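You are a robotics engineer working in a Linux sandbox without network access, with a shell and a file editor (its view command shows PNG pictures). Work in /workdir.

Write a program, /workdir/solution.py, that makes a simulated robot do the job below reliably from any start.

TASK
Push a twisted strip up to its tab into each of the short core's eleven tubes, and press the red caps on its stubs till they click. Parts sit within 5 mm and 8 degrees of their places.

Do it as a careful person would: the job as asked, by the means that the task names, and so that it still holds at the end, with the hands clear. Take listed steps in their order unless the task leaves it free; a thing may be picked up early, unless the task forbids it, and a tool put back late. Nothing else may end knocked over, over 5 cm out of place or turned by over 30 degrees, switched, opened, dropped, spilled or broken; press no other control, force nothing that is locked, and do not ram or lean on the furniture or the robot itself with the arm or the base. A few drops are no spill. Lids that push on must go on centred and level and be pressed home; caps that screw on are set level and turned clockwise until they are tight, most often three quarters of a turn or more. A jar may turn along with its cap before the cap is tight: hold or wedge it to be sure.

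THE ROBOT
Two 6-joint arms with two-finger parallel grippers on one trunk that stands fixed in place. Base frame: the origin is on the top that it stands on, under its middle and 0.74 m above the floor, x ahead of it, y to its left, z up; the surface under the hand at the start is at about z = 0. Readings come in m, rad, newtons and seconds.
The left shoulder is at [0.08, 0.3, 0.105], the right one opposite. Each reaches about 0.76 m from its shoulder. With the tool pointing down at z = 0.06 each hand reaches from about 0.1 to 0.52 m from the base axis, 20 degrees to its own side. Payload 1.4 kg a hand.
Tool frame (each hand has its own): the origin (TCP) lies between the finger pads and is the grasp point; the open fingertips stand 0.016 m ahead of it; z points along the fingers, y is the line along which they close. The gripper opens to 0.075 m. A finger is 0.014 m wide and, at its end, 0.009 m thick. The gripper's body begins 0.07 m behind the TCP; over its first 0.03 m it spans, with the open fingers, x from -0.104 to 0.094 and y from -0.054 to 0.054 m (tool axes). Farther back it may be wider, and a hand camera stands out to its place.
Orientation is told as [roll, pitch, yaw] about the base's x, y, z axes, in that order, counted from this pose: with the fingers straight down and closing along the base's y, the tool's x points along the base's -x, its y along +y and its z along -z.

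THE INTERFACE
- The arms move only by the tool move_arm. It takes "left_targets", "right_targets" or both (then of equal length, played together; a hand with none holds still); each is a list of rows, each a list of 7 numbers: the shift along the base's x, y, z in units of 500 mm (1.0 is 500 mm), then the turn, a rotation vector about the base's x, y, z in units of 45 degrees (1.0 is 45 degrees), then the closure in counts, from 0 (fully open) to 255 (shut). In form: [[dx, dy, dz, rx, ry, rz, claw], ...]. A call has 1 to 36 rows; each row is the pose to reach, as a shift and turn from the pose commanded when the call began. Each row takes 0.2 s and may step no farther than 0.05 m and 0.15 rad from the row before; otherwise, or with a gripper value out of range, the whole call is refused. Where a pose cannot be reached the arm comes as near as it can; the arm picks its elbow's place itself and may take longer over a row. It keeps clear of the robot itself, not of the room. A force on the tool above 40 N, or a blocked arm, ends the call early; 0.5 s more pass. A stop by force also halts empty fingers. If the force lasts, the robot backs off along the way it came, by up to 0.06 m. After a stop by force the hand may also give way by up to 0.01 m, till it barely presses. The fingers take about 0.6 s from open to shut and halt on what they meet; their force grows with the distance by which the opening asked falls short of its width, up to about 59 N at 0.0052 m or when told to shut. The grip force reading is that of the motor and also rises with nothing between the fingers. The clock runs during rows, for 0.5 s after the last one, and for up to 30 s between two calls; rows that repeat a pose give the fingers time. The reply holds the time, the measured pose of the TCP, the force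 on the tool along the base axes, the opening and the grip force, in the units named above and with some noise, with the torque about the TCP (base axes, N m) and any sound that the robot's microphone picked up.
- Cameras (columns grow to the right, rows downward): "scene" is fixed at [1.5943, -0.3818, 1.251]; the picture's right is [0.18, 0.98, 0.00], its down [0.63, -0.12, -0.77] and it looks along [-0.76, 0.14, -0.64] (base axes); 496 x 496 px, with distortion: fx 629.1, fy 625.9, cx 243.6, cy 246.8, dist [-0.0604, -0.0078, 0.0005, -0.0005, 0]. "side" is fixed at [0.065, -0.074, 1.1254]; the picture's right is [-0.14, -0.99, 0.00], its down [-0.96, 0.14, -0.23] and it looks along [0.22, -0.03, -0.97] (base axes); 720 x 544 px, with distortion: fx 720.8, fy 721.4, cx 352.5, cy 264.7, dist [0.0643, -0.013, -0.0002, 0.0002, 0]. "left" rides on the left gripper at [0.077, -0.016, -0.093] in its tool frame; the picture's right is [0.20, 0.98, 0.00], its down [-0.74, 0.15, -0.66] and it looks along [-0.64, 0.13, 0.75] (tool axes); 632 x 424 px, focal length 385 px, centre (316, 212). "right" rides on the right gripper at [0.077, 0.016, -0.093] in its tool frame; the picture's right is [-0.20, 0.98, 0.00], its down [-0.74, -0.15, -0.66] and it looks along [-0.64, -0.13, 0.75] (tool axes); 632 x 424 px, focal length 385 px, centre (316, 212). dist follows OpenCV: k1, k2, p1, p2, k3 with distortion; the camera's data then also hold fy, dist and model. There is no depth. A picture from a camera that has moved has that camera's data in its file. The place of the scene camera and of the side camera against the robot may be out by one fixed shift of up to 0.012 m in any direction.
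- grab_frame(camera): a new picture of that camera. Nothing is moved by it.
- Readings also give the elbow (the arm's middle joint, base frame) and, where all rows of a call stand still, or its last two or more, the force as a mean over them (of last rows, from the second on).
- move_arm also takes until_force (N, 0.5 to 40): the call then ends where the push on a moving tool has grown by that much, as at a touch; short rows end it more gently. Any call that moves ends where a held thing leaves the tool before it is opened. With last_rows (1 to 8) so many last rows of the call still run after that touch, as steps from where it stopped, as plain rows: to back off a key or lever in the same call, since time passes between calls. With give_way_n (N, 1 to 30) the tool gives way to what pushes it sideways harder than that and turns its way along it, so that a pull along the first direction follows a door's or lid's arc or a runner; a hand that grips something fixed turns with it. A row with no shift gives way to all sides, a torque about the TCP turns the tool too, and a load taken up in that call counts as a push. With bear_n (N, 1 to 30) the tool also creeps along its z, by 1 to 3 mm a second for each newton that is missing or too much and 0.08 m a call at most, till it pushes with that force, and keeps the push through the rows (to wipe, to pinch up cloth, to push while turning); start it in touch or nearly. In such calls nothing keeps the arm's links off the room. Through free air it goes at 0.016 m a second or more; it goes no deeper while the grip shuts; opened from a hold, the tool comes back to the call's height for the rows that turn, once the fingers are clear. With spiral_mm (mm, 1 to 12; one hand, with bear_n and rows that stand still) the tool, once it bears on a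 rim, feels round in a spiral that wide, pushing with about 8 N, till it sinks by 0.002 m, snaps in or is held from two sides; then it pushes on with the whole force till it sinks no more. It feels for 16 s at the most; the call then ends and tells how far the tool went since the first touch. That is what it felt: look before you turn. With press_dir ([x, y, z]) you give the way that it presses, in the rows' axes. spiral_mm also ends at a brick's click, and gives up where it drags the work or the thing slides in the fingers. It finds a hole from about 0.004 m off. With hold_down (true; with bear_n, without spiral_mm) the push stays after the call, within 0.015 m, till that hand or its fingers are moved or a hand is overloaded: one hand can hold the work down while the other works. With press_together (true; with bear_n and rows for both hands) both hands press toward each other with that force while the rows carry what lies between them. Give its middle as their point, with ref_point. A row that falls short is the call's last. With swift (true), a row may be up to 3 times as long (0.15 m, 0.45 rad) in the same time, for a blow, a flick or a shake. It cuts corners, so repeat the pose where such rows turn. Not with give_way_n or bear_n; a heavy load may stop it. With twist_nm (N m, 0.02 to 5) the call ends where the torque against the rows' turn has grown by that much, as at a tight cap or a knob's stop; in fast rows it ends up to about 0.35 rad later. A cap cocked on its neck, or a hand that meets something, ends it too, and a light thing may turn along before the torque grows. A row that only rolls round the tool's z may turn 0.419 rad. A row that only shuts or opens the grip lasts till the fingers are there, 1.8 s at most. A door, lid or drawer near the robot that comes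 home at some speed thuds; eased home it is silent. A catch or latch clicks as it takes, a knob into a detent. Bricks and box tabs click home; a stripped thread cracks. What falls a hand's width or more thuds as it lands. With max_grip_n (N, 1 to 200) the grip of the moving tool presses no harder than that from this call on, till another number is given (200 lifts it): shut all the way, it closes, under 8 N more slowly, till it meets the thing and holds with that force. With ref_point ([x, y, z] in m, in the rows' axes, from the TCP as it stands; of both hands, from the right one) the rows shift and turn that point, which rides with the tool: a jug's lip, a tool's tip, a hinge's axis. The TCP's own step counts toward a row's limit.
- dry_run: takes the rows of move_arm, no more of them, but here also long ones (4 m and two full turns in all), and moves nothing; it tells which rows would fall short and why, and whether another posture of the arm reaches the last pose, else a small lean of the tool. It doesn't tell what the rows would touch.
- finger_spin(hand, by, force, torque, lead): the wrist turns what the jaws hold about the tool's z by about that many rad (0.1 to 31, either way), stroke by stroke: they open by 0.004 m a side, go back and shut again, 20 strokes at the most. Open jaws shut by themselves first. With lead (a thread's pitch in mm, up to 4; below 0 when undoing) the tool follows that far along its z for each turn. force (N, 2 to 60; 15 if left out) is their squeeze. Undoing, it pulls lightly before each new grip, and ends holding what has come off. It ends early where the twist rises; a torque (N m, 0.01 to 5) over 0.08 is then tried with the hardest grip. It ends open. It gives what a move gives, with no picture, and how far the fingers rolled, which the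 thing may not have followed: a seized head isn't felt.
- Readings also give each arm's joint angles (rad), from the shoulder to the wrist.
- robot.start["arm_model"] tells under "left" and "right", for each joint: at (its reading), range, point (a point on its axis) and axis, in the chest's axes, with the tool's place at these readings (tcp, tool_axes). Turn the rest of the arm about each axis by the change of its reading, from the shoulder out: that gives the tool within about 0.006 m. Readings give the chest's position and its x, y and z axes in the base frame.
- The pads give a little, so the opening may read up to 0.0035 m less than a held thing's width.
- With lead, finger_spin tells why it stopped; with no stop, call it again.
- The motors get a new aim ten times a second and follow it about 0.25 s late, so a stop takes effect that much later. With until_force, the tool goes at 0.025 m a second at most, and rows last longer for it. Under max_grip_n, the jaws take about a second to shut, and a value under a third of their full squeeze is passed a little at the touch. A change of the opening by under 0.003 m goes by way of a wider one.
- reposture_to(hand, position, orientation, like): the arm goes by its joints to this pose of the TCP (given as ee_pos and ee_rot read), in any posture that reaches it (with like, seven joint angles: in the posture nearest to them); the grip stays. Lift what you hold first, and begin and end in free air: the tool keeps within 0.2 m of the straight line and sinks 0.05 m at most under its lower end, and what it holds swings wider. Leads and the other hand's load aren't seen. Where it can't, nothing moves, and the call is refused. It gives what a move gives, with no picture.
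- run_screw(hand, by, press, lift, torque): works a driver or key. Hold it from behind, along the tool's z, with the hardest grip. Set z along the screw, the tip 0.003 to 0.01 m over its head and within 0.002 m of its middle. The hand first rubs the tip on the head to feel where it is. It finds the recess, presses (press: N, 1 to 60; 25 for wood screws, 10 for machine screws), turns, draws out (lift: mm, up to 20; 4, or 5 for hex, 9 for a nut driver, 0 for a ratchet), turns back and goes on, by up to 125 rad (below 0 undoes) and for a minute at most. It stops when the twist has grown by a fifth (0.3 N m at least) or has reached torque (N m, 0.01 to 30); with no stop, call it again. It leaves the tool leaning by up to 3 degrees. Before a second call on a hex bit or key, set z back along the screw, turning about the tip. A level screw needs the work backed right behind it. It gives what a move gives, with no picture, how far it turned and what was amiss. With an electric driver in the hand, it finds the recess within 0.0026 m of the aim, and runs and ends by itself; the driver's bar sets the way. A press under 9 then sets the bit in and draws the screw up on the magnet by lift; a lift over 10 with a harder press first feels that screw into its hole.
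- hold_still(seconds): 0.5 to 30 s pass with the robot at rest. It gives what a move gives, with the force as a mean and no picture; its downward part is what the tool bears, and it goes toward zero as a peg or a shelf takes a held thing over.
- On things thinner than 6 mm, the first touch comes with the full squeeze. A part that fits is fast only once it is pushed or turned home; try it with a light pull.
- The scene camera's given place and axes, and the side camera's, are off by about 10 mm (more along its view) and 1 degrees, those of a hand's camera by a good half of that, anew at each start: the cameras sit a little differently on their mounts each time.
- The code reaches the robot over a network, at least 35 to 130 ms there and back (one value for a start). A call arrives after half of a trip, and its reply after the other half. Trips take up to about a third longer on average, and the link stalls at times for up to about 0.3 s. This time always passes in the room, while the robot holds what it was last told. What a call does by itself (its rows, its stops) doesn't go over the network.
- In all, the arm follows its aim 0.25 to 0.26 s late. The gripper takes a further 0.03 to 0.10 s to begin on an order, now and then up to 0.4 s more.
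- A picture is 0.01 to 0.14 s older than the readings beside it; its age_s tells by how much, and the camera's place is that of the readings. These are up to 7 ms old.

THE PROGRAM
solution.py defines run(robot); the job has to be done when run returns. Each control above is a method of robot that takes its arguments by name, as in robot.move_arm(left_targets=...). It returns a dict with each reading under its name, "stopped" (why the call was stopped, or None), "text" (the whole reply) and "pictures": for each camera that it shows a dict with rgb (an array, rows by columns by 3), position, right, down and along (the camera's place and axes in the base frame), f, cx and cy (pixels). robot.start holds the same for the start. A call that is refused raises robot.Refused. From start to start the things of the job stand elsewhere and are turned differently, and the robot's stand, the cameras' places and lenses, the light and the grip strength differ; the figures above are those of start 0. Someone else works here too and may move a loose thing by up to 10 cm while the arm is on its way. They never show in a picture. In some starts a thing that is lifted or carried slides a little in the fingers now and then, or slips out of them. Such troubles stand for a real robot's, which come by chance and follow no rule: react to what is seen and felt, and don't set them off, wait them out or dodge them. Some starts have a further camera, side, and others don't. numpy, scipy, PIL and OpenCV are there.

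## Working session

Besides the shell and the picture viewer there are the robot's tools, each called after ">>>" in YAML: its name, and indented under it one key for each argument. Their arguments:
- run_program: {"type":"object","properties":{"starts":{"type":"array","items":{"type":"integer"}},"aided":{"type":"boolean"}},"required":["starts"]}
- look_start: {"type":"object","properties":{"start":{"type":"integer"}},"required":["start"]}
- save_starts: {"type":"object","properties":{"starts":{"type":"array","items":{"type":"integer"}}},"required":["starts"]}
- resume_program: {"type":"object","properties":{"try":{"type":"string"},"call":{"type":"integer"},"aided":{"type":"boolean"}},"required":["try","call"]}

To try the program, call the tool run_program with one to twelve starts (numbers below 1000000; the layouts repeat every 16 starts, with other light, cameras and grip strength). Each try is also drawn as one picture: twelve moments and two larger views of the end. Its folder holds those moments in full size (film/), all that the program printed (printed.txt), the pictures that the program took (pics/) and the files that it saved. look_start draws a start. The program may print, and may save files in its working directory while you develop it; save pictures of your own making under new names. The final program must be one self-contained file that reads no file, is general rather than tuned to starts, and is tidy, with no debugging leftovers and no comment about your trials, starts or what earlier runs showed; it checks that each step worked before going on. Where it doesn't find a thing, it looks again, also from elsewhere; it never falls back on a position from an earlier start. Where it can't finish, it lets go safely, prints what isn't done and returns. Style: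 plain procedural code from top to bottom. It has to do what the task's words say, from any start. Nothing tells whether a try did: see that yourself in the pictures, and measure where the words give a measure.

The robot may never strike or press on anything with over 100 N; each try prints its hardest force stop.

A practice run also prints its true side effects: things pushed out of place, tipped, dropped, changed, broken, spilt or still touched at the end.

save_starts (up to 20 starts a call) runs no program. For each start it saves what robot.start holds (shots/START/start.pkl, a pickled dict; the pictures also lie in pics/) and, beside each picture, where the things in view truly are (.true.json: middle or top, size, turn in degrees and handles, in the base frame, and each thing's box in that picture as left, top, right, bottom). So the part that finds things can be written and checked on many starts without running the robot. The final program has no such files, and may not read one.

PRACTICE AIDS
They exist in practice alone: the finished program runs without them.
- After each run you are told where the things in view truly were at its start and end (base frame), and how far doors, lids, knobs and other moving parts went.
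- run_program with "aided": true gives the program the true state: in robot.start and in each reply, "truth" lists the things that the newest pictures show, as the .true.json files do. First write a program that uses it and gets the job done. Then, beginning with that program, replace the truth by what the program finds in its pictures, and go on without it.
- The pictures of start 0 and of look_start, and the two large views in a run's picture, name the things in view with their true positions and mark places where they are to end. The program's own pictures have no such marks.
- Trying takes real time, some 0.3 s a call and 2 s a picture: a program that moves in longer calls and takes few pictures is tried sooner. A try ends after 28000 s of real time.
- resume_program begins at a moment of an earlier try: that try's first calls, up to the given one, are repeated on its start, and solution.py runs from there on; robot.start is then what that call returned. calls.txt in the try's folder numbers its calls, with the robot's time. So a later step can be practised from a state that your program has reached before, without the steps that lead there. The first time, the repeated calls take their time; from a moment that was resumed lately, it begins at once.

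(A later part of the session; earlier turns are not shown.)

```bash
cd /workdir/dev; cat p5_move.py p6_find.py
```

```text
# ---------------------------------------------------------------- clearance

LINK_BALLS = 13


@functools.lru_cache(256)
def hand_balls(h, opening):
    """Balls (x, y, z, radius with margin) in the tool frame that fill the fingers and the hand."""
    balls = []
    for t in (0, 0.08, 0.17, 0.28, 0.4, 0.55, 0.75, 1):
        back, thick, z = -0.006 - 0.091 * t, 0.003 + 0.026 * t, FINGER_TIP - (FINGER_TIP + 0.058) * t
        for x in np.linspace(back, 0.008, 3 + int(5 * t)):
            balls += [(x, side * (opening / 2 + y), z, 0.008 * t) for side in (1, -1) for y in (0, thick)]
    balls += [(x, y, -0.083, 0.022) for x in np.linspace(-0.088, 0, 5) for y in np.linspace(-0.04, 0.04, 4)]
    balls += [(-0.044, 0, -0.12, 0.04), (0.01, 0, -0.12, 0.028), (0.05, 0, -0.12, 0.028),
              (0.09, -0.018 * SIDE[h], -0.115, 0.034)]
    return np.array(balls)


def arm_balls(h, q, opening):
    """The same in the room, with what the hand holds and, last, the links from the upper arm on."""
    T, (shoulder, elbow, wrist, centre) = arm_chain(h, q)
    hand = hand_balls(h, opening)
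    held = W["held"][h]
    if held is not None:
        hand = np.vstack([hand, np.c_[apply(held["grip"], held["shape"]), np.zeros(len(held["shape"]))]])
    outward = -rot(EZ * q[0]) @ rot(EY * q[1:4].sum()) @ EX
    links = [(*p, 0.045) for p in np.r_[np.linspace(shoulder, elbow, 6)[2:], np.linspace(elbow, wrist, 6)]]
    links += [(*centre, 0.06), (*(centre + 0.055 * outward), 0.05), (*(wrist + 0.03 * outward), 0.06)]
    return np.vstack([np.c_[apply(T, hand[:, :3]), hand[:, 3]], links])


def fixed_distance(X):
    """From the core, the racks, the leaflet, the wall and the robot's column."""
    Y = apply(inv(core_pose()), X) + EZ * TUBE_Z
    d = np.maximum(FIXTURES[..., 0].T[..., None] - Y.T[:, None], Y.T[:, None] - FIXTURES[..., 1].T[..., None])
    fixtures = np.sqrt(np.sum(np.maximum(d, 0) ** 2, 0)) + np.minimum(d.max(0), 0)
    leaflet = np.maximum.reduce([(0.165 - Y[:, 0]) * 0.82 + Y[:, 2] * 0.57, abs(Y[:, 1]) - 0.25, Y[:, 2] - 0.28])
    column = np.hypot(X[:, 0], X[:, 1]) - 0.07
    feet = np.maximum(np.hypot(X[:, 0] - 0.05, abs(X[:, 1]) - 0.3) - 0.071, X[:, 2] - 0.135)
    return np.minimum.reduce([fixtures.min(0), leaflet, WALL - Y[:, 1], column, feet])


def obstacles(h, ignore=()):
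    """What arm h must keep clear of beside the fixtures: loose parts, fitted ones, the other arm."""
    points = [np.array([[9.0, 9.0, 9.0]])]
    for parts, shape in ((W["strips"], STRIP_SHAPE), (W["caps"], CAP_SHAPE), (W["fitted"], STRIP_SHAPE)):
        points += [apply(part["T"], shape) for part in parts if not any(part is p for p in ignore)]
    return cKDTree(np.vstack(points)), big(arm_balls(OTHER[h], joints(OTHER[h]), opening_of(OTHER[h])))


def big(balls):
    """The large balls and a fourth of the small ones."""
    return balls[(balls[:, 3] > 0.004) | (np.arange(len(balls)) % 4 == 0)]


def clearances(h, q, opening, around):
    """The arm's least distances from the table, fixtures and itself, from parts and from the other arm."""
    balls, (parts, other) = arm_balls(h, q, opening), around
    X, r = balls[:, :3], balls[:, 3]
    arms = cdist(X, other[:, :3]) - r[:, None] - other[:, 3]
    fixed = np.minimum(fixed_distance(X), X[:, 2])
    fixed[:-LINK_BALLS] = np.minimum(fixed[:-LINK_BALLS], cdist(X[:-LINK_BALLS], X[-LINK_BALLS:][:4]).min(1) - 0.044)
    return np.array([np.min(fixed - r), np.min(parts.query(X)[0] - r), arms.min()])


def camera_room(h, q):
    """How much nearer the hand's camera may come to its own shoulder and upper arm."""
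    T, (shoulder, elbow, *_) = arm_chain(h, q)
    d = np.linalg.norm(np.linspace(shoulder, elbow, 27) - apply(T, (0.068, -0.02 * SIDE[h], -0.106)), axis=1)
    return min(d[0] - 0.08, d.min() - 0.067)


def in_range(q, margin=0.03):
    return q is not None and np.all(q > Q_LOW + margin) and np.all(q < Q_HIGH - margin) and q[2] > 0.55


# ---------------------------------------------------------------- moving

def call(control, **arguments):
    W["reply"] = getattr(W["robot"], control)(**arguments)
    return W["reply"]


def joints(h):
    return ik(h, read_pose(h)) + offsets(h)


def tool_pose(h):
    return fk(h, joints(h))


def opening_of(h):
    return W["reply"][h + "_opening"]


def play(h, path, opening=None, contact=False, **options):
    """Run the arm through joint angles. Returns why it ended early, or None.

    Rows count from the measured pose, so that repeating a goal corrects the arm's lag;
    after a move in contact they count from the pose that was commanded.
    """
    if any(q is None for q in path) or len(path) > 36:
        return "out of reach"
    start = read_pose(h) if W["aim"][h] is None else W["aim"][h]
    aims, rows = [fk(h, q - offsets(h)) for q in path], []
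    for A, width in zip(aims, np.broadcast_to(opening, len(aims))):
        if width is not None:
            W["claw"][h] = float(np.clip(255 * (1 - width / FULL_OPENING), 0, 255))
        rows.append([*(2 * (A - start)[:3, 3]), *(rotvec(A[:3, :3] @ start[:3, :3].T) / (45 * DEG)), W["claw"][h]])
    try:
        reply = call("move_arm", **{h + "_targets": rows}, **options)
    except W["robot"].Refused as refusal:
        dbg("REFUSED", refusal)  #DBG
        return str(refusal)
    trouble = reply["stopped"] or ("out of reach" if "out of reach" in reply["text"] else None)
    W["aim"][h] = aims[-1] if contact and not trouble else None
    return trouble


def commanded(h):
    return joints(h) if W["aim"][h] is None else ik(h, W["aim"][h]) + offsets(h)


def line(h, A, B, step):
    """Joint angles along the straight way between two tool poses."""
    d = gap(A, B)
    n = int(max(np.linalg.norm(d[:3]) / step, np.linalg.norm(d[3:]) / (4 * step))) + 1
    return [ik(h, nudge(A, d * k / n)) for k in range(1, n + 1)]


def move(h, T, step=0.025, rest=0, **options):
    """Move the tool straight to a pose."""
    path = line(h, fk(h, commanded(h)), T, step)
    return play(h, path + path[-1:] * rest, **options)


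def settle(h, T, within=0.0008):
    """Take out the arm's lag; a turn counts by what it does a strip's length away."""
    for _ in range(3):
        d = gap(tool_pose(h), T)
        if max(np.linalg.norm(d[:3]), 0.1 * np.linalg.norm(d[3:])) < within:
            break
        move(h, T)


def set_down(h, T, up, press, short=0.008):
    """Come down to a pose along `up`. If something is met a little short of it, stay there without pressing."""
    above = shifted(T, 0.015 * up)
    if move(h, above, 0.015):
        return False
    settle(h, above, 0.0012)
    move(h, shifted(T, -press * up), 0.004, contact=True, until_force=28)
    miss = (tool_pose(h) - T)[:3, 3]
    high, aside = miss @ up, miss - (miss @ up) * up
    dbg("down", high * 1000, aside * 1000, W["reply"][h + "_wrist_force"])  #DBG
    if high > short or np.linalg.norm(aside) > 0.75 * short:
        return False
    return not move(h, shifted(T, (high + 0.0005) * up - aside), contact=True)


def grip(h, opening, **options):
    return play(h, [commanded(h)] * 2, opening, **options)


def sweep(h, a, b):
    """Joint angles from a to b, in steps that fit a row."""
    n = int(max(abs(b - a).max() / 0.11, 1))
    while True:
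        path = np.linspace(a, b, n + 1)
        poses = [fk(h, q) for q in path]
        steps = np.array([gap(A, B) for A, B in zip(poses, poses[1:])])
        if np.linalg.norm(steps[:, :3], axis=1).max() < 0.042 and np.linalg.norm(steps[:, 3:], axis=1).max() < 0.135:
            return list(path[1:])
        n += 1 + n // 6


def route(h, goal):
    """A free way to the goal, by one more posture if need be; None if none is found."""
    around, start = obstacles(h), commanded(h)
    ends = np.minimum(*(clearances(h, q, opening_of(h), around) for q in (start, goal)))
    margins = np.minimum(ends - 0.002, (0.02, 0.02, 0.025))
    vias = [(start + goal) / 2, rest_joints(h)]
    vias += list((start + goal) / 2 + (0, -0.2, -0.1, 0, 0, 0)
                 + W["random"].normal(size=(150, 6)) * (0.3, 0.25, 0.3, 0.3, 0.3, 0.3))
    for via in sorted(vias, key=lambda q: np.linalg.norm(q - start) + np.linalg.norm(q - goal)):
        if in_range(via) and np.all(clearances(h, via, opening_of(h), around) > margins):
            path = sweep(h, start, via) + sweep(h, via, goal)
            if all(np.all(clearances(h, q, opening_of(h), around) > margins) for q in path):
                return path
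    return None


def rest_joints(h):
    return np.array([0.0, -0.45, 1.55, 1.4, 0.0, 0.0])


def travel(h, goal, opening=None, make_way=True):
    """Go to a posture through free air; the other arm makes way if it must. True on arrival."""
    if not in_range(goal, 0):
        return False
    if make_way and clearances(h, goal, FULL_OPENING, obstacles(h))[2] < 0.02:
        park(OTHER[h])
    path = route(h, goal)
    if path is None and make_way and park(OTHER[h]):
        path = route(h, goal)
    if path is None:
        return False
    path.append(goal)
    return not any(play(h, path[k:k + 36], opening) for k in range(0, len(path), 36))


def make_room(h, way):
    """Park the other arm if it is near any of these tool poses."""
    around = obstacles(h)
    if any(q is not None and clearances(h, q, FULL_OPENING, around)[2] < 0.015 for q in (ik(h, T) for T in way)):
        park(OTHER[h])


def park(h):
    return abs(joints(h) - rest_joints(h)).max() > 0.05 and travel(h, rest_joints(h), make_way=False)


# ---------------------------------------------------------------- looking

def look(h):
    """Take a picture with this hand's camera; what either arm hides is masked."""
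    picture = W["robot"].grab_frame(camera=h)["pictures"][h]
    view = make_view(h, picture, opening_of(h))
    hidden = np.zeros(view["grey"].shape, np.uint8)
    for part in hand_parts(opening_of(OTHER[h])):
        cover(view, hidden, apply(tool_pose(OTHER[h]), part))
    for *p, r in arm_balls(OTHER[h], joints(OTHER[h]), 0):
        depth = apply(inv(view["T"]), p)[2]
        if r > 0.025 and depth > r:
            centre = np.round(project(view, p)).astype(int).tolist()
            cv2.circle(hidden, centre, int(0.9 * r * view["f"] / depth), 1, -1)
    view["free"] *= 1 - cv2.dilate(hidden, np.ones((5, 5)))
    return view


def blank_view(h):
    """A view in the tool's frame with the fingers' mask, to judge what a pose would show."""
    view = {"T": mount(h), "f": 385.0, "centre": np.array([316.0, 212.0])}
    hidden = np.ones((424, 632), np.uint8)
    hidden[1:-1, 1:-1] = 0
    for part in hand_parts(FULL_OPENING):
        cover(view, hidden, part)
    view["free"] = 1 - cv2.dilate(hidden, np.ones((31, 31))).astype(np.float32)
    return view


def shown(view, T, X, blockers):
    """Which points the camera would see with the tool at T, past some balls."""
    Y = apply(inv(T), X)
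    seen = (sample(view["free"], project(view, Y)) > 0.99) & (apply(inv(view["T"]), Y)[:, 2] > 0.05)
    eye = apply(T, view["T"][:3, 3])
    rays, centres = X - eye, blockers[:, :3] - eye
    t = np.clip(rays @ centres.T / np.sum(rays ** 2, 1)[:, None], 0, 1)
    return seen & np.all(np.linalg.norm(t[..., None] * rays[:, None] - centres, axis=2) > blockers[:, 3] + 0.003, 1)


def viewpoints(h, X, weights, eyes, penalties=0.0, way=None):
    """Free postures that show points X from one of the given eyes, the best first.

    The other arm is reckoned with only if its way is given, as tool poses; else it can make room.
    """
    view, (parts, other), rng, now = blank_view(h), obstacles(h), W["random"], joints(h)
    middle = np.average(X, 0, weights)
    options = []
    for eye, penalty in zip(eyes, np.broadcast_to(penalties, len(eyes))):
        ahead = unit(middle - eye)
        right = unit(np.cross(ahead, (0.01, 0.002, 1)))
        aimed = np.c_[right, np.cross(ahead, right), ahead]
        for turn in np.arange(12) * 30 * DEG + rng.uniform(0, 30 * DEG):
            off_centre = rot((rng.uniform(-0.4, 0), rng.uniform(-0.2, 0.2), 0))
            T = pose(aimed @ rot(EZ * turn) @ off_centre, eye) @ inv(view["T"])
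            q = ik(h, T) if T[2, 3] > 0.04 else None
            if in_range(q, 0.06):
                share = np.average(shown(view, T, X, other if way else other[:0]), 0, weights)
                options.append((penalty - share + 0.015 * np.linalg.norm(q - now), q))
    other = np.vstack([other] + [big(arm_balls(OTHER[h], ik(OTHER[h], T), 0.02)) for T in way or ()])
    for _, q in sorted(options, key=lambda o: o[0]):
        if np.all(clearances(h, q, FULL_OPENING, (parts, other)) > (0.02, 0.02, 0.025 if way else -9)):
            yield q


def eyes_round(point, distances, bearings, elevations, count=60):
    """Random places round a point, within ranges of distance, bearing and elevation (degrees)."""
    d, b, e = (W["random"].uniform(*sorted(span), count) for span in (distances, bearings, elevations))
    return point + d[:, None] * np.c_[np.cos(e * DEG) * np.cos(b * DEG), np.cos(e * DEG) * np.sin(b * DEG),
                                      np.sin(e * DEG)]


def go_to_see(h, X, eyes, weights=None, penalties=0.0, way=None):
    """Bring an empty hand to the best viewpoint that it can get to. True on arrival."""
    options = itertools.islice(viewpoints(h, X, weights, eyes, penalties, way), 4)
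    return any(travel(h, q, FULL_OPENING, make_way=not way) for q in options)


# ---------------------------------------------------------------- finding things

def core_marks():
    x0, x1, y0, y1, z = LABEL
    return np.vstack([MOUTHS, [(x, y, z) for x in (x0, x1) for y in (y0, y1)]])


def eyes_on_core(h, middle, distances):
    return eyes_round(middle, distances, (105 * SIDE[h], 190 * SIDE[h]), (30, 65))


def grazing(eyes, point):
    """A penalty for eyes that would see the core's face nearly edge-on."""
    return 2 * np.maximum(0.42 + unit(eyes - point)[:, 0], 0)


def find_core(h, places):
    """Look at one likely place after another, following up each row of mouths, till the core is seen."""
    places = list(places)
    for _ in range(12):
        middle = places.pop(0)
        places.append(middle)
        eyes = eyes_on_core(h, middle, (0.27, 0.38))
        if go_to_see(h, middle + 1.25 * MOUTHS, eyes, penalties=grazing(eyes, middle)):
            view = look(h)
            if sight_core(view):
                return True
            row = row_of_mouths(view)[1]
            dbg("row", len(row))  #DBG
            if len(row) >= 4:
                places.insert(0, row.mean(0))
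    return False


def calibrate(h):
    """Sight the core from the postures about which the calibration knows least."""
    def doubt(q):
        return np.linalg.slogdet(core_spread({"hand": h, "q": q - offsets(h), "T": fk(h, q) @ mount(h)}))[1]

    sightings = 0
    for _ in range(9):
        eyes = eyes_on_core(h, core_pose()[:3, 3], (0.16, 0.33))
        penalties = grazing(eyes, core_pose()[:3, 3]) / 2
        options = list(itertools.islice(viewpoints(h, apply(core_pose(), core_marks()), None, eyes, penalties), 25))
        if options and travel(h, max(options, key=doubt), FULL_OPENING):
            view = look(h)
            sightings += sight_core(view)
        if sightings == 5:
            break
    return sightings >= 3


def mat_points():
    """A grid over the mat, where parts may lie."""
    grid = apply(core_pose(), [(x, y, 0.01 - TUBE_Z) for x in np.arange(-0.29, 0.18, 0.03)
                               for y in np.arange(-0.57, 0.58, 0.03)])
    return np.array([p for p in grid if on_mat(p) and p[0] > 0.08 and fixed_distance(p[None] + 0.03 * EZ)[0] > 0.005])


def look_round(h):
    view = look(h)
    map_strips(view)
    map_caps(view)
    return view


def scan(h, X, weights=None, distances=(0.27, 0.36)):
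    """Look down on some points and bring the map up to date."""
    eyes = eyes_round(np.average(X, 0, weights), distances, (0, 360), (55, 90))
    return look_round(h) if go_to_see(h, X, eyes, weights) else None


def survey(X):
    """Scan points patch by patch, from left to right."""
    unseen = np.ones(len(X))
    for _ in range(14):
        if np.sum(unseen > 0.3) <= 0.02 * len(X):
            break
        edge = np.percentile(X[unseen > 0.3, 1], 96)
        patch = (unseen > 0.3) & (X[:, 1] > edge - 0.2)
        h = "left" if X[patch, 1].mean() > 0 else "right"
        view = scan(h, X[patch], unseen[patch])
        unseen[patch] *= 0.7
        if view is not None:
            framed = sample(cv2.erode(view["free"], np.ones((25, 25))), project(view, X)) > 0.99
            unseen[framed & ~behind_fixtures(view, X)] = 0


def search_near(p, radius=0.17):
    X = mat_points()
    survey(X[np.linalg.norm((X - p)[:, :2], axis=1) < radius])
```

```bash
cd /workdir/dev; cat p7_strips.py p9_main.py
```

```text
# ---------------------------------------------------------------- taking parts up and laying them down

def holds(h):
    """Whether the shut fingers read otherwise than they do when empty."""
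    opening, force = W["empty"][h]
    return opening_of(h) > opening + 0.0003 or W["reply"][h + "_grip_force"] > force + 4


def forget(parts, part):
    parts[:] = [p for p in parts if p is not part]


def close_up(h, part, shape, facing):
    """Look at a part from just above, if possible with the hand turned as it will take it."""
    X, view, around = apply(part["T"], shape), blank_view(h), obstacles(h)
    turn = heading(facing @ pose(DOWN))
    part.update(whole=False, support=0)
    for yaw, pitch, ahead, height in itertools.product((0, -20, 20), (0, 12), (0.05, 0.035), (0.075, 0.06, 0.09)):
        R = rot(EZ * (turn + yaw * DEG)) @ DOWN @ rot(-EY * pitch * DEG)
        T = pose(R, part["T"][:3, 3] - R @ (-ahead, 0, height))
        q = ik(h, T)
        if (in_range(q) and shown(view, T, X, around[1][:0]).all()
                and np.all(clearances(h, q, FULL_OPENING, around)[:2] > 0.012) and travel(h, q, FULL_OPENING)):
            view = look_round(h)
            dbg("close", part["whole"], part.get("support"), part["T"][:3, 3], heading(part["T"]) / DEG, roll_of(part["T"]) / DEG, show=(view, dbg_parts()))  #DBG
            break
    if not part["whole"]:
        view = scan(h, X, distances=(0.18, 0.26))
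        dbg("scan", part["whole"], part.get("support"), part["T"][:3, 3], heading(part["T"]) / DEG, roll_of(part["T"]) / DEG, show=(view, dbg_parts()))  #DBG


def is_clear(h, tool, up, opening, around, margins):
    """Whether the hand can come down to a grasp, shut and rise again."""
    qs = [ik(h, shifted(tool, d)) for d in (0 * up, 0.015 * up, 0.04 * up, 0.04 * up + 0.04 * EZ)]
    checks = zip(qs + qs[:1], [opening] * 4 + [opening / 3])
    return (all(in_range(q, 0.06) for q in qs)
            and all(np.all(clearances(h, q, o, around)[:2] > margins) for q, o in checks))


def pick(h, grasp, lift):
    """Take a part as planned, `lift` higher than the map has it, and raise it. True if it was taken."""
    tool, up = shifted(grasp["tool"], lift * EZ), grasp["up"]
    if not travel(h, ik(h, shifted(tool, 0.04 * up)), grasp["opening"]):
        return False
    if set_down(h, tool, up, 0.001):
        dbg("at grasp", gap(tool, tool_pose(h)) * SC)  #DBG
        grip(h, 0)
        dbg("shut", opening_of(h), W["reply"][h + "_grip_force"], holds(h), gap(tool, tool_pose(h)) * SC)  #DBG
        if holds(h):
            grasp["grip"] = grasp["taken"] = grasp["grips"][int(opening_of(h) > 0.012)]
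            W["held"][h] = grasp
            raised = shifted(tool, grasp.get("out", 0.04 * up))
            play(h, line(h, tool, raised, 0.012) + line(h, raised, shifted(raised, 0.04 * EZ), 0.02))
            return True
        grip(h, grasp["opening"])
    move(h, shifted(tool, 0.05 * up), 0.015)
    return False


def let_go(h, wider=0.02):
    """Open by degrees, so that the fingers steady the part as it settles, and rise."""
    W["held"][h], T = None, fk(h, commanded(h))
    steps = np.arange(0.004, wider + 0.001, 0.004)
    rise = 0.5 * abs(T[2, 1]) * steps
    play(h, [ik(h, shifted(T, z * EZ)) for z in rise], opening_of(h) + steps, contact=True)
    for z in (0.06, 0.035):
        if in_range(ik(h, shifted(T, z * EZ)), 0):
            move(h, shifted(T, z * EZ), 0.015)
            break


def lay_down(h, place, parts):
    """Carry what is held to a place on the mat and leave it there. True if it got there."""
    tool, T = place
    if not (travel(h, ik(h, shifted(tool, 0.06 * EZ))) and set_down(h, tool, EZ, 0.003, 0.013) and holds(h)):
        return False
    dbg("laid", T[:3, 3], heading(T) / DEG, roll_of(T) / DEG, opening_of(h))  #DBG
    parts.append({"T": T, "support": 0, "whole": False, "fails": W["held"][h]["fails"]})
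    let_go(h)
    return True


def free_spots(shape, around):
    """Poses on the mat before the core where a part would lie in the clear, the roomiest first."""
    x, y, yaw = W["random"].uniform((0.12, -0.45, -2.2), (core_pose()[0, 3], 0.45, 2.2), (900, 3)).T
    spots = [pose(rot(EZ * a), (u, v, 0.012)) for u, v, a in zip(x, y, yaw)]
    X = np.array([apply(S, shape) for S in spots])
    room = np.minimum(around[0].query(X)[0], fixed_distance(X.reshape(-1, 3)).reshape(len(X), -1))
    cost = 0.25 * abs(yaw) + 0.3 * abs(y) - 20 * np.minimum(room.min(1), 0.04) - 10 * np.minimum(room[:, 0], 0.06)
    return (spots[k] for k in np.argsort(cost) if room[k].min() > 0.02 and X[k, :, 0].min() > 0.09
            and on_mat(spots[k][:3, 3]) and not by_the_mouths(X[k]))


def by_the_mouths(X):
    """Whether any of these points would be hard to get at once the tabs stand out over it."""
    Y = apply(inv(core_pose()), X)
    return bool(np.any((Y[:, 0] > -0.045) & (Y[:, 0] < 0.01) & (abs(Y[:, 1]) < 0.165)))


def resting(h, tool, grasp, around):
    """The tool's pose, at the height that holds its part just over the mat; None if there's no room for it."""
    if not in_range(ik(h, tool)):
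        return None
    lowest = apply(tool, np.vstack([apply(grasp["grip"], grasp["shape"]), hand_balls(h, 0.024)[:, :3]]))[:, 2].min()
    tool = shifted(tool, -lowest * EZ)
    qs = [ik(h, shifted(tool, z * EZ)) for z in (0, 0.012, 0.07)]
    free = all(in_range(q, 0.08) and np.all(clearances(h, q, opening, around)[:2] > (-0.001, 0.004))
               for q, opening in zip(qs, (0.024, 0.045, 0.045)))
    return tool if free else None


# ---------------------------------------------------------------- grasps on strips

TAB_GRIP, READY = -0.063, TIP - SHOULDER + 0.014


def upright(T):
    return unit(EZ - T[:3, 0] * T[2, 0])


def roll_of(T):
    """The tab's lean from upright, about the strip's length."""
    return wrap(np.arctan2(np.cross(upright(T), T[:3, 2]) @ T[:3, 0], upright(T) @ T[:3, 2]), np.pi)


def rolled(T, angle):
    return nudge(T, (0, 0, 0, angle, 0, 0))


def lean(grip):
    """How far a held strip is rolled from having its tab along the fingers."""
    return np.arctan2(-grip[2, 1], -grip[2, 2])


def holding(T, grip):
    """The tool's pose that brings a held strip's axis onto T's, with the fingers along T's z."""
    return T @ inv(rolled(grip, -lean(grip)))


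def hand_over(T, x, depth, tilt=0.0, pitch=0.0, way=1):
    """The tool astride a strip at x, its fingertips `depth` past the axis.

    It tilts about the strip and pitches along it; with way 1 its camera is on the tab's side.
    """
    along = way * T[:3, 0]
    up = rot(T[:3, 0] * tilt) @ upright(T)
    R = np.c_[-along, np.cross(up, along), -up] @ rot(-EY * pitch)
    return pose(R, apply(T, (x, 0, 0)) - depth * up - R @ (0.001, 0, FINGER_TIP))


def grasp_choices(T, direct):
    """Grasps on the tab's faces, on its edges or on a neck: cost, x, tilt, pitch, way, opening, least depth."""
    for tilt, pitch, way in itertools.product(np.arange(-40, 41, 8) * DEG, np.array([15, 25, 5, 35, -3]) * DEG,
                                              (1,) if direct else (1, -1)):
        rest, cost = wrap(roll_of(T) - tilt, np.pi), abs(pitch - 17 * DEG) + abs(tilt)
        across, high = 2 * HALF_TAB * abs(np.sin(rest)), HALF_TAB * np.cos(rest)
        if abs(rest) < 50 * DEG:
            yield cost + 3 * rest ** 2, TAB_GRIP, tilt, pitch, way, across + 0.014, 0.001
        if abs(rest) > 66 * DEG and (pitch > 10 * DEG or not direct):
            yield cost + 1.3 + 100 * high, TAB_GRIP, tilt, pitch, way, across + 0.011, high + 0.002
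        necks = TWIST_START + HALF_TURN * (rest / np.pi % 1 + np.arange(3))
        for x, opening, depth in itertools.product(() if direct else necks, (0.027, 0.02), (0.007, 0.003)):
            if TWIST_START + 0.006 < x < 0.052:
                yield cost + 6.5 + 5 * abs(x) - 55 * opening - 250 * depth, x, tilt, pitch, way, opening, depth


def strip_grasps(h, T, direct, around, margin, variety=0.0):
    """Clear grasps within reach, the best first; the direct ones suit a tube as they are.

    The jaws turn a tab till its faces lie on them, unless they catch it by its edges. On its faces they
    go less deep, and farther back the more upright they are, lest their sloping backs bite on the twist.
    """
    choices = sorted(grasp_choices(T, direct), key=lambda c: c[0] + variety * W["random"].random())
    for _, x, tilt, pitch, way, opening, least in choices:
        up = rot(T[:3, 0] * tilt) @ upright(T)
        flat = x == TAB_GRIP and way == 1 and least < 0.0015
        for depth in np.arange(0.005 if flat else 0.007, least - 0.0005, -0.002):
            tool = hand_over(T, x - 0.003 * (flat and pitch < 10 * DEG), depth, tilt, pitch, way)
            if not in_range(ik(h, tool), 0.06):
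                break
            if is_clear(h, tool, up, opening, around, (min(0.001, margin / 2), margin)):
                grip = inv(tool) @ T
                turned = rolled(grip, -wrap(lean(grip), np.pi)) if x == TAB_GRIP else grip
                yield {"tool": tool, "up": up, "opening": opening, "shape": STRIP_SHAPE,
                       "info": (float(round(x, 3)), round(tilt / DEG), round(pitch / DEG), way, float(round(depth, 3)), float(round(opening, 3)), round(wrap(lean(grip), np.pi) / DEG)),  #DBG
                       "grip": turned if least < 0.0015 else grip, "grips": (turned, grip)}
                break


def in_tube(tube, short):
    """A strip's pose in line with a tube, tab upright, this far short of home."""
    return core_pose() @ pose(p=MOUTHS[tube] - (SHOULDER + short) * EX)


def squaring_pose(tube, short, roll=0.0):
    """The tool on a tab's end, leaning back so far that it can push the tab home."""
    return hand_over(in_tube(tube, short), TAB_END + 0.004, 0.005, roll, 36 * DEG)


def checking_pose(tube, yaw):
    return hand_over(in_tube(tube, 0) @ pose(rot(EZ * yaw), TAB_END * EX), -0.025, -0.045, pitch=12 * DEG)


def seating_way(h, tube):
    return [squaring_pose(tube, 0), squaring_pose(tube, 0.04), checking_pose(tube, -38 * DEG * SIDE[h])]


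def is_roomy(h, tool, margin):
    """Whether the arm takes a pose with some range to spare and with its camera clear of its own shoulder."""
    q = ik(h, tool)
    return in_range(q, 0.1) and min(camera_room(h, q), camera_room(h, q - offsets(h))) > margin


def hand_roll(h, tube, grip):
    """How far the hand must lean aside to fill a tube with this grip; None if it can't do it."""
    if not all(is_roomy(h, T, 0) for T in seating_way(h, tube)):
        return None
    rolls = np.array([0, 12, 24] if abs(wrap(lean(grip), np.pi)) < 45 * DEG else [0]) * DEG * SIDE[h]
    for margin, roll in itertools.product((0.008, 0), rolls):
        if all(is_roomy(h, holding(rolled(in_tube(tube, short), roll), grip), margin) for short in (READY + 0.005, 0.015)):
            return roll
    return None


def can_insert(h, tube):
    """Whether the arm can fill a tube with one of the usual grips."""
    return any(hand_roll(h, tube, inv(hand_over(np.eye(4), TAB_GRIP, 0.004, pitch=p * DEG))) is not None for p in (15, -3))


def strip_place(h, grasp, takers, around):
    """Where to lay a strip so that one of the takers can get it by the tab: the tool's pose and the strip's."""
    for S in free_spots(SPINE * 1.15, around):
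        able = [arm for arm in takers if in_range(ik(arm, hand_over(S, TAB_GRIP, 0, pitch=15 * DEG)), 0.25)]
        tool = resting(h, holding(S, grasp["grip"]), grasp, around) if able else None
        lies = [rolled(nudge(S, (0, 0, -0.003, 0, 0, yaw)), roll * DEG)
                for yaw, roll in ((0.2, 50), (-0.2, -50), (0.2, -78), (-0.2, 78))]
        if tool is not None and any(all(next(strip_grasps(arm, L, True, around, 0.008), None) for L in lies)
                                    for arm in able):
            return tool, shifted(tool @ grasp["grip"], -0.002 * EZ)
    return None


def strip_plan(h, strip, tube, direct, margin):
    """A grasp that brings the strip to the tube, or else one with a place to lay it down; or None."""
    around, takers = obstacles(h, [strip]), [arm for arm in HANDS if can_insert(arm, tube)]
    options = strip_grasps(h, strip["T"], direct, around, margin, max(strip["fails"] - 1.3, 0))
    if direct:
        return next((g for g in options if hand_roll(h, tube, g["grip"]) is not None), None) if h in takers else None
    for grasp in itertools.islice(options, 5):
        place = strip_place(h, grasp, takers, around)
        if place:
            return dict(grasp, place=place)
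    return None


def burdened(strip):
    """Whether another strip lies across this one."""
    mine = apply(strip["T"], SPINE)
    for other in W["strips"]:
        d = apply(other["T"], SPINE)[:, None] - mine
        if other is not strip and np.any((np.hypot(d[..., 0], d[..., 1]) < 0.012) & (d[..., 2] > 0.005)):
            return True
    return False


def in_the_way(strip, tube):
    X = apply(inv(in_tube(tube, 0)) @ strip["T"], STRIP_SHAPE)
    return np.any((X[:, 0] > -0.25) & (X[:, 0] < SHOULDER) & (abs(X[:, 1]) < 0.025) & (X[:, 2] > -0.018))


def soon_shut_in(strip, tube):
    """Whether the strip would be hard to get at with this tube filled."""
    X = apply(strip["T"], SPINE[:9])
    near = abs(apply(inv(in_tube(tube, 0)), X)[:, 1]) < 0.06
    return by_the_mouths(X[near])


def choose_strip(tube):
    """The strip, arm and grasp to go on with. What is in the way comes first, what needs no restaging next."""
    jobs = []
    for strip, h, direct, margin in itertools.product(W["strips"], HANDS, (True, False), (0.003, -0.002)):
        y = strip["T"][1, 3]
        cost = (not direct) + 1.2 * strip["fails"] + 2.5 * burdened(strip) + 1.5 * (margin < 0) - 0.5 * y
        cost += 0.2 * (not strip["whole"]) + 0.1 * (y * SIDE[h] < 0)
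        cost -= 4 * in_the_way(strip, tube) + 3 * soon_shut_in(strip, tube)
        if y * SIDE[h] > -0.25 and strip["fails"] < 8:
            jobs.append((cost, strip, h, direct, margin))
    for _, strip, h, direct, margin in sorted(jobs, key=lambda job: job[0]):
        grasp = strip_plan(h, strip, tube, direct, margin)
        if grasp:
            return strip, h, grasp
    return None


# ---------------------------------------------------------------- the job

def feel_empty_fingers():
    still = [[0, 0, 0, 0, 0, 0, 255]] * 4
    reply = call("move_arm", left_targets=still, right_targets=still)
    W["empty"] = {h: (reply[h + "_opening"], reply[h + "_grip_force"]) for h in HANDS}
    dbg("empty", W["empty"])  #DBG


def find_everything():
    places = [np.array([0.34, y, TUBE_Z]) for y in (0, 0.12, -0.12)]
    for h in HANDS:
        if not (find_core(h, places) and calibrate(h)):
            return False
        dbg("found", W["cal"][24:], offsets(h) / DEG)  #DBG
        places = [core_pose()[:3, 3]]
    survey(mat_points())
    dbg_map()  #DBG
    return True


def clear_the_mouths():
    """Move caps that the tabs would shut in."""
    for _ in range(5):
        checkpoint()  #DBG
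        if not cap_step([cap for cap in W["caps"] if by_the_mouths(apply(cap["T"], CAP_SHAPE))], None):
            break


def crowding_caps():
    return [cap for cap in W["caps"]
            if any(cdist(apply(strip["T"], SPINE), cap["T"][None, :3, 3]).min() < 0.06 for strip in W["strips"])]


def fill_tubes():
    surveys = 0
    for _ in range(60):
        checkpoint()  #DBG
        if W["filled"].all() or surveys > 3:
            break
        if not strip_step(int(np.argmin(W["filled"]))) and not (surveys and cap_step(crowding_caps(), None)):
            surveys += 1
            survey(mat_points())
            dbg_map()  #DBG


def inspect_tabs():
    """Look at every tab and seat again those that have shifted, till they and their neighbours are right."""
    doubtful = W["filled"].copy()
    for _ in range(3 * TUBES):
        if not doubtful.any():
            break
        checkpoint()  #DBG
        tube = int(np.argmax(doubtful))
        h = max(HANDS, key=lambda arm: can_insert(arm, tube) + SIDE[arm] * in_tube(tube, 0)[1, 3])
        make_room(h, seating_way(h, tube))
        short, roll, sure = check_tab(h, tube)
        W["seated"][tube], doubtful[tube] = sure and short < 0.0035 and abs(roll) < 5.5 * DEG, False
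        if not W["seated"][tube]:
            seat(h, tube, short, roll)
            doubtful |= W["filled"] & (abs(np.arange(TUBES) - tube) == 1)


def cap_stubs():
    surveys = 0
    for _ in range(16):
        checkpoint()  #DBG
        if all(W["capped"]) or surveys > 2:
            break
        if not any(cap_step(W["caps"], stub) for stub, done in enumerate(W["capped"]) if not done):
            surveys += 1
            survey(mat_points())


def report():
    for tube in np.flatnonzero(~W["seated"]):
        print(f"Not done: tube {tube + 1} from the left", "is not seated." if W["filled"][tube] else "has no strip.")
    for stub, side in enumerate(HANDS):
        if not W["clicked"][stub]:
            print(f"Not done: the {side} stub", "has a cap that isn't home." if W["capped"][stub] else "has no cap.")


def work():
    clear_the_mouths()
    for _ in range(3):
        fill_tubes()
        filled = W["filled"].copy()
        inspect_tabs()
        if np.array_equal(filled, W["filled"]):
            break
    cap_stubs()


def run(robot):
    W.update(robot=robot, reply=robot.start, random=np.random.default_rng(0), strips=[], caps=[], fitted=[],
             filled=np.zeros(TUBES, bool), seated=np.zeros(TUBES, bool), capped=[False, False], clicked=[False, False],
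             claw=dict.fromkeys(HANDS, 0), aim=dict.fromkeys(HANDS), held=dict.fromkeys(HANDS))
    start_calibration(robot.start)
    feel_empty_fingers()
    for h in HANDS:
        park(h)
    if find_everything():
        work()
    else:
        print("Not done: the core was not found.")
    for h in HANDS:
        park(h)
    report()
```

```bash
cd /workdir/dev; cat p8_insert.py
```

```text
# ---------------------------------------------------------------- pushing strips in

def watch(h, subject, middle, way):
    """Bring the other hand's camera to where it sees some points and the core, clear of h's way."""
    eye, marks = OTHER[h], apply(core_pose(), core_marks())
    X, weights = np.vstack([subject, marks]), np.r_[np.full(len(subject), 45 / len(subject)), np.ones(len(marks))]
    for _ in range(2):
        eyes = eyes_round(middle, (0.17, 0.36), (100 * SIDE[eye], 155 * SIDE[eye]), (20, 55), 150)
        penalties = 1.3 * np.linalg.norm(eyes - middle, axis=1) + np.maximum(0.55 - unit(eyes - middle)[:, 2], 0) / 2
        penalties += grazing(eyes, middle) + 0.2 * (np.linalg.norm(eyes - (tool_pose(eye) @ mount(eye))[:3, 3], axis=1) < 0.04)
        if go_to_see(eye, X, eyes, weights, penalties, way):
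            return True
    return False


def watch_strip(h, tube):
    subject = np.vstack([apply(tool_pose(h) @ W["held"][h]["grip"], SPINE[2:]),
                         apply(in_tube(tube, 0), STRIP_SHAPE[4::27])])
    way = [inserting(h, tube, short) for short in (0.015, 0.07, READY)]
    way = [T for T in way if ik(h, T) is not None] + [tool_pose(h)]
    return watch(h, subject, apply(in_tube(tube, 0.04), (SHOULDER, 0, 0)), way)


def inserting(h, tube, short):
    """The tool's pose that holds its strip on the tube's axis, this far short of home."""
    return holding(rolled(in_tube(tube, short), W["held"][h]["roll"]), W["held"][h]["grip"])


def metal_within(view, T):
    X = apply(T, STRIP_FACE)
    uv = project(view, X[~in_core(X)])
    return np.sum((sample(view["pure"], uv) - 0.5) * sample(view["free"], uv))


def fit_about(view, prior, pivot, moves, spreads, more=()):
    """Fit a strip that may have moved about a pivot, from the best of some moves (mm, degrees).

    Returns the share of its outline that the picture bears out, and its pose.
    """
    def moved(d):
        return nudge(pivot, d) @ inv(pivot) @ prior

    units = np.r_[[0.001] * 3, [DEG] * 3]
    J = slopes(lambda d: gap(prior, moved(d)), np.zeros(6))
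    cov = J @ np.diag((spreads * units) ** 2) @ J.T
    guesses = sorted((moved(d * units) for d in itertools.product(*moves)), key=lambda T: -metal_within(view, T))
    fits = [fit_outline([view], T, measure_strip, cov, (7, 5, 4, 3, 2, 1.5), prior)[0] for T in [*more, *guesses[:4]]]
    T = max(fits, key=lambda T: strip_support(view, T)[0])
    support, possible = strip_support(view, T)
    return support / max(possible, 100), T


def measure_grip(h):
    """Measure the held strip against the core with the other hand's camera. False if that fails.

    As a rule it can only have slid and pitched between the pads; failing that, it is sought farther off.
    """
    view, held, tool = look(OTHER[h]), W["held"][h], tool_pose(h)
    sighted = sight_core(view)
    prior = tool @ held["taken"]
    pinch = rolled(prior, -lean(held["taken"])) @ pose(p=TAB_GRIP * EX)
    moves = (0, -5, 5), (0,), (0, -4, 4), (0,), range(-36, 37, 3), (0,)
    share, T = fit_about(view, prior, pinch, moves, (4, 1.5, 4, 5, 8, 1.2), [tool @ held["grip"]])
    if share < 0.47:
        moves = (-4, 2, 8), (0,), range(-10, 21, 5), (0, -wrap(lean(held["taken"]), np.pi) / DEG), range(-36, 37, 4), (0, -8, 8)
        wide = fit_about(view, prior, pinch, moves, (6, 2, 10, 15, 12, 5))
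        dbg("wide", share, wide[0])  #DBG
        if wide[0] > max(0.45, share + 0.08):
            (share, T), held["taken"] = wide, inv(tool) @ wide[1]
    dbg("grip", sighted, share, 1, gap(pinch, T @ inv(prior) @ pinch) * SC, (view["T"] - T)[:3, 3], show=(view, [T]))  #DBG
    if share > 0.36:
        held["grip"] = inv(tool) @ T
    return share > 0.36


def strip_offsets(h, tube):
    """How far the held strip is short of home, and how far its tab's end and its tip are off the tube's axis."""
    T = inv(in_tube(tube, 0)) @ tool_pose(h) @ W["held"][h]["grip"]
    return -T[0, 3], *np.linalg.norm(apply(T, SPINE[[0, -1]])[:, 1:], axis=1)


def edge_gap(tool):
    """How far the tool can go along the tubes before its fingers' sloping backs meet the core's edge."""
    backs = [apply(inv(core_pose()) @ tool, [(-0.006, 0.003 * side, FINGER_TIP), (-0.097, 0.029 * side, -0.058)])
             for side in (1, -1)]
    return -max(np.interp(CORE_TOP - TUBE_Z, back[:, 2], back[:, 0]) for back in backs)


def slide(h, tube, short, step, **options):
    """Move the held strip onto the tube's axis, this far short of home. True unless it stopped well short."""
    goal = inserting(h, tube, short)
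    q = ik(h, goal)
    if not in_range(q) or clearances(h, q, 0.002, obstacles(h))[2] < 0:
        return False
    return not move(h, goal, step, **options) or np.linalg.norm((tool_pose(h) - goal)[:3, 3]) < 0.008


def line_up(h, tube):
    """Hold the strip just before the mouth and in line with it, as the other camera sees it. True if so."""
    for _ in range(5):
        if not holds(h) or not (measure_grip(h) or watch_strip(h, tube) and measure_grip(h)):
            return False
        short, tab_off, tip_off = strip_offsets(h, tube)
        dbg("off", short * 1000, tab_off * 1000, tip_off * 1000)  #DBG
        if not slide(h, tube, READY, 0.01):
            return False
        settle(h, inserting(h, tube, READY))
        if max(tab_off, tip_off) < 0.004:
            return True
    return False


def push_in(h, tube):
    """Push the held strip in till the fingers near the core's edge. Returns what is left to go."""
    slide(h, tube, max(0.005 - edge_gap(inserting(h, tube, 0)), 0.012), 0.005, until_force=14)
    dbg("in", 5 - edge_gap(inserting(h, tube, 0)) * 1000, strip_offsets(h, tube)[0] * 1000, opening_of(h), W["reply"][h + "_wrist_force"])  #DBG
    return strip_offsets(h, tube)[0]


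def lean_back(h, tube, short):
    """Lean the hand back about the tab, which turns in the pinch as the tube keeps its strip level."""
    held = W["held"][h]
    pinch = pose(p=apply(held["grip"], TAB_GRIP * EX))
    turn = 20 * DEG - np.arctan2(held["grip"][2, 0], -held["grip"][0, 0])
    grips = [pinch @ pose(rot(EY * angle)) @ inv(pinch) @ held["grip"] for angle in (turn + 2 * DEG, turn)]
    tools = [holding(rolled(in_tube(tube, short), held["roll"]), G) for G in grips]
    if turn < 3 * DEG or not is_roomy(h, tools[0], 0):
        return False
    make_room(h, tools)
    move(h, tools[0], 0.015, contact=True)
    held["grip"] = grips[1]
    dbg("lean", turn / DEG, gap(tools[0], tool_pose(h)) * SC, opening_of(h), W["reply"][h + "_wrist_force"])  #DBG
    return not move(h, tools[1])


def start_strip(h, tube):
    """Guide the held strip into the tube as far as the fingers let it. Returns what is left to go, or None."""
    held = W["held"][h]
    held["roll"] = hand_roll(h, tube, held["grip"]) or 0.0
    dbg("roll", held["roll"] / DEG)  #DBG
    if not (travel(h, ik(h, shifted(inserting(h, tube, READY + 0.005), 0.03 * EZ)))
            and slide(h, tube, READY + 0.005, 0.015) and watch_strip(h, tube)):
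        return None
    for _ in range(4):
        if not line_up(h, tube):
            return None
        held["taken"] = held["grip"]
        slide(h, tube, READY - 0.04, 0.005, until_force=12)
        seen = holds(h) and measure_grip(h)
        short, tab_off, tip_off = strip_offsets(h, tube)
        dbg("enter", seen, short * 1000, tab_off * 1000, tip_off * 1000, W["reply"][h + "_wrist_force"])  #DBG
        if seen and short < READY - 0.028 and tip_off < 0.005:
            short = push_in(h, tube)
            if holds(h) and 0.028 < short < 0.06 and lean_back(h, tube, short):
                short = push_in(h, tube)
            if holds(h) and short < 0.036:
                return short
        if not holds(h) or move(h, shifted(tool_pose(h), (short - READY - 0.002) * core_pose()[:3, 0]), 0.008):
            return None
    return None


def square_tab(h, tube, short, roll, bias, back):
    """Take a tab by its end, turn it upright but for a bias, push it home and let go. True if it was there.

    A tab that lies flat is first tipped up by one finger that comes down beside its middle.
    The fingers take hold farther back by `back`, so as to stay clear of the core.
    """
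    tool = squaring_pose(tube, short + back, bias)
    entry = shifted(tool, (back, -0.006 * np.sign(roll), -0.003)) if abs(roll) > 30 * DEG else tool
    above = shifted(entry, 0.03 * EZ)
    if not hop(h, above, 0.022):
        return False
    settle(h, above, 0.001)
    play(h, line(h, above, entry, 0.006) + line(h, entry, tool, 0.006))
    settle(h, tool)
    grip(h, 0)
    there = holds(h)
    dbg("tab held", there, opening_of(h), gap(tool, tool_pose(h)) * SC)  #DBG
    if there and opening_of(h) < 0.006:
        push_home(h, tool, squaring_pose(tube, back - 0.004, bias))
    dbg("squared", holds(h), W["reply"][h + "_wrist_force"], gap(squaring_pose(tube, 0, bias), tool_pose(h)) * SC)  #DBG
    step_off(h)
    return there


def push_home(h, start, home):
    """Push a held tab home, raising and lowering it, since the strip's edges catch on the mouth's rim."""
    start, end = shifted(start, 0.002 * EZ), shifted(home, 0.002 * EZ)
    rocking = [ik(h, shifted(home, z * EZ)) for z in (0.004, 0.0045, 0.002, 0, -0.0015)]
    play(h, [ik(h, start)] + line(h, start, end, 0.004) + rocking, contact=True)


def step_off(h):
    """Open the fingers round a tab and rise clear of it."""
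    W["held"][h] = None
    grip(h, opening_of(h) + 0.013, contact=True)
    up = unit(np.cross(core_pose()[:3, 0], tool_pose(h)[:3, 1]))
    move(h, shifted(tool_pose(h), 0.032 * up - 0.004 * EX), 0.012)


def hop(h, T, opening):
    """Go to a pose over the tabs; straight there if it is near. True on arrival."""
    d = gap(tool_pose(h), T)
    if np.linalg.norm(d[:3]) < 0.09 and np.linalg.norm(d[3:]) < 1.3 and in_range(ik(h, T)):
        return not move(h, T, 0.03, rest=1, opening=opening)
    return travel(h, ik(h, T), opening)


def check_tab(h, tube):
    """Look at a tube aslant. Returns how far its strip is short of home, its roll, and whether that is sure."""
    found = [(0.0, 0.02, 0.0)]
    for yaw in np.array([-38, 26, -50]) * DEG * SIDE[h]:
        if hop(h, checking_pose(tube, yaw), 0.06):
            view = look(h)
            sighted = sight_core(view)
            T, share = find_tab(view, tube)
            dbg("tab", sighted, share, gap(in_tube(tube, 0), T) * SC, true_tab(tube), show=(view, [(T, measure_tab)]))  #DBG
            found.append((share * (1 if sighted else 0.5), -gap(in_tube(tube, 0), T)[0], roll_of(T)))
            if found[-1][0] > 0.7:
                break
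    share, short, roll = max(found)
    return short, roll, share > 0.66


def seat(h, tube, short, roll):
    """Bring a strip that lies in its tube home, with its tab upright, and note how it is seen to end."""
    mark_tube(tube, True)
    make_room(h, seating_way(h, tube))
    bias, misses = 0.0, 0
    for back in (0.003, 0.004, 0.006, 0.001, 0.003, 0.005, 0.007, 0.002):
        there = square_tab(h, tube, max(short, 0), roll, bias, 0.0 if misses else back)
        short, roll, sure = check_tab(h, tube)
        W["seated"][tube] = sure and short < 0.0025 and abs(roll) < 4.5 * DEG
        misses = 0 if there else misses + 1
        if W["seated"][tube]:
            return
        if misses > 1 or not sure and find_hanging(h, tube) is not None:
            mark_tube(tube, False)
            return
        bias = np.clip(bias - 0.6 * roll, -0.17, 0.17) if sure and abs(roll) < 20 * DEG else 0.0


def mark_tube(tube, filled):
    W["filled"][tube] = filled
    W["fitted"] = [{"T": in_tube(k, 0)} for k in np.flatnonzero(W["filled"])]


def find_hanging(h, tube):
    """Look at a tube from the side. Returns the pose of a strip that hangs far out of it, or None."""
    mouth = in_tube(tube, 0) @ pose(p=SHOULDER * EX)
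    X = np.vstack([apply(in_tube(tube, 0.12), SPINE)] * 2 + [apply(core_pose(), core_marks())])
    side = -1 if W["filled"][max(tube - 1, 0)] else 1
    if not go_to_see(h, X, eyes_round(apply(mouth, -0.04 * EX), (0.17, 0.26), (100 * side, 170 * side), (40, 75), 120)):
        return None
    view = look(h)
    sight_core(view)
    moves = range(-60, 36, 5), (0,), (-3,), range(0, 180, 15), (0, -4, -8, -13, -19), (0,)
    share, T = fit_about(view, in_tube(tube, 0.06), mouth, moves, (40, 2, 3, 90, 10, 4))
    dbg("hanging", share, gap(in_tube(tube, 0), T) * SC, show=(view, [T]))  #DBG
    return T if share > 0.45 and gap(T, in_tube(tube, 0))[0] > 0.03 else None


def draw_out(h, tube):
    """Take a strip that hangs far out of a tube by its tab and draw it out. True if the hand has it."""
    T = find_hanging(h, tube)
    if T is None:
        return False
    W["strips"][:] = [strip for strip in W["strips"] if overlap(strip["T"], T) < 0.3]
    out = (gap(T, in_tube(tube, 0))[0] - READY) * core_pose()[:3, 0] + 0.005 * EZ
    grasps = (g for g in strip_grasps(h, T, True, obstacles(h), 0.001)
              if hand_roll(h, tube, g["grip"]) is not None and in_range(ik(h, shifted(g["tool"], out))))
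    return any(pick(h, dict(grasp, fails=0, out=out), 0.0) for grasp in itertools.islice(grasps, 1))


def fill_tube(h, tube):
    """Put the held strip into a tube; if it is left hanging out, draw it out and begin anew."""
    for _ in range(3):
        short = start_strip(h, tube)
        if short is None and holds(h):
            return give_up_strip(h)
        T = tool_pose(h) @ W["held"][h]["grip"]
        step_off(h)
        short, roll, there = check_tab(h, tube) if short is None else (short, roll_of(T), True)
        if there:
            seat(h, tube, short, roll)
        if W["filled"][tube]:
            return
        if not draw_out(h, tube):
            return search_near(T[:3, 3])
    give_up_strip(h)


def parts_missing():
    return len(W["strips"]) + W["filled"].sum() < TUBES or len(W["caps"]) + sum(W["capped"]) < len(STUBS)


def take(h, part, parts, shape, grasp, plan):
    """Look closely at a part, plan anew and pick it up. Returns the grasp, or None."""
    part["fails"] += 1
    close_up(h, part, shape * 1.05, grasp["tool"])
    if not part["support"]:
        forget(parts, part)
        if parts_missing():
            search_near(part["T"][:3, 3])
        return None
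    order = (True, False) if int(part["fails"]) % 3 else (False, True)
    plans = (plan(h, part, direct, margin) for margin in (0.003, -0.002) for direct in order)
    grasp = next(filter(None, plans), None) if part["whole"] else None
    dbg("plan", part.get("lift"), grasp and grasp["info"], grasp and "place" in grasp)  #DBG
    if grasp is None or not pick(h, grasp, part["lift"]):
        return None
    grasp["fails"] = part["fails"] - 1 + 0.3
    forget(parts, part)
    return grasp


def give_up_hold(h, parts, place_for):
    """After a step has failed: lay down what is still held, or look for what has gone."""
    dbg("give up", holds(h), tool_pose(h)[:3, 3])  #DBG
    held = W["held"][h]
    held["fails"] += 1
    for _ in range(3):
        grip(h, 0)
        place = place_for(held, obstacles(h)) if holds(h) else None
        if place and lay_down(h, place, parts):
            return
    where = (tool_pose(h) @ held["grip"])[:3, 3]
    if holds(h):
        move(h, shifted(tool_pose(h), (0.012 - where[2]) * EZ), 0.01, until_force=10)
    let_go(h)
    search_near(where)


def give_up_strip(h):
    give_up_hold(h, W["strips"], lambda held, around: strip_place(h, held, HANDS, around))


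def strip_step(tube):
    """Put a strip into the tube, or lay one ready for it. False if no strip can be had."""
    job = choose_strip(tube)
    if job is None:
        return False
    strip, h, grasp = job
    dbg("chose", tube, h, strip["T"][:3, 3], heading(strip["T"]) / DEG, roll_of(strip["T"]) / DEG, "place" in grasp)  #DBG
    grasp = take(h, strip, W["strips"], STRIP_SHAPE, grasp, lambda h, s, *how: strip_plan(h, s, tube, *how))
    if grasp and "place" not in grasp:
        fill_tube(h, tube)
    elif grasp and not lay_down(h, grasp["place"], W["strips"]):
        give_up_strip(h)
    return True
```

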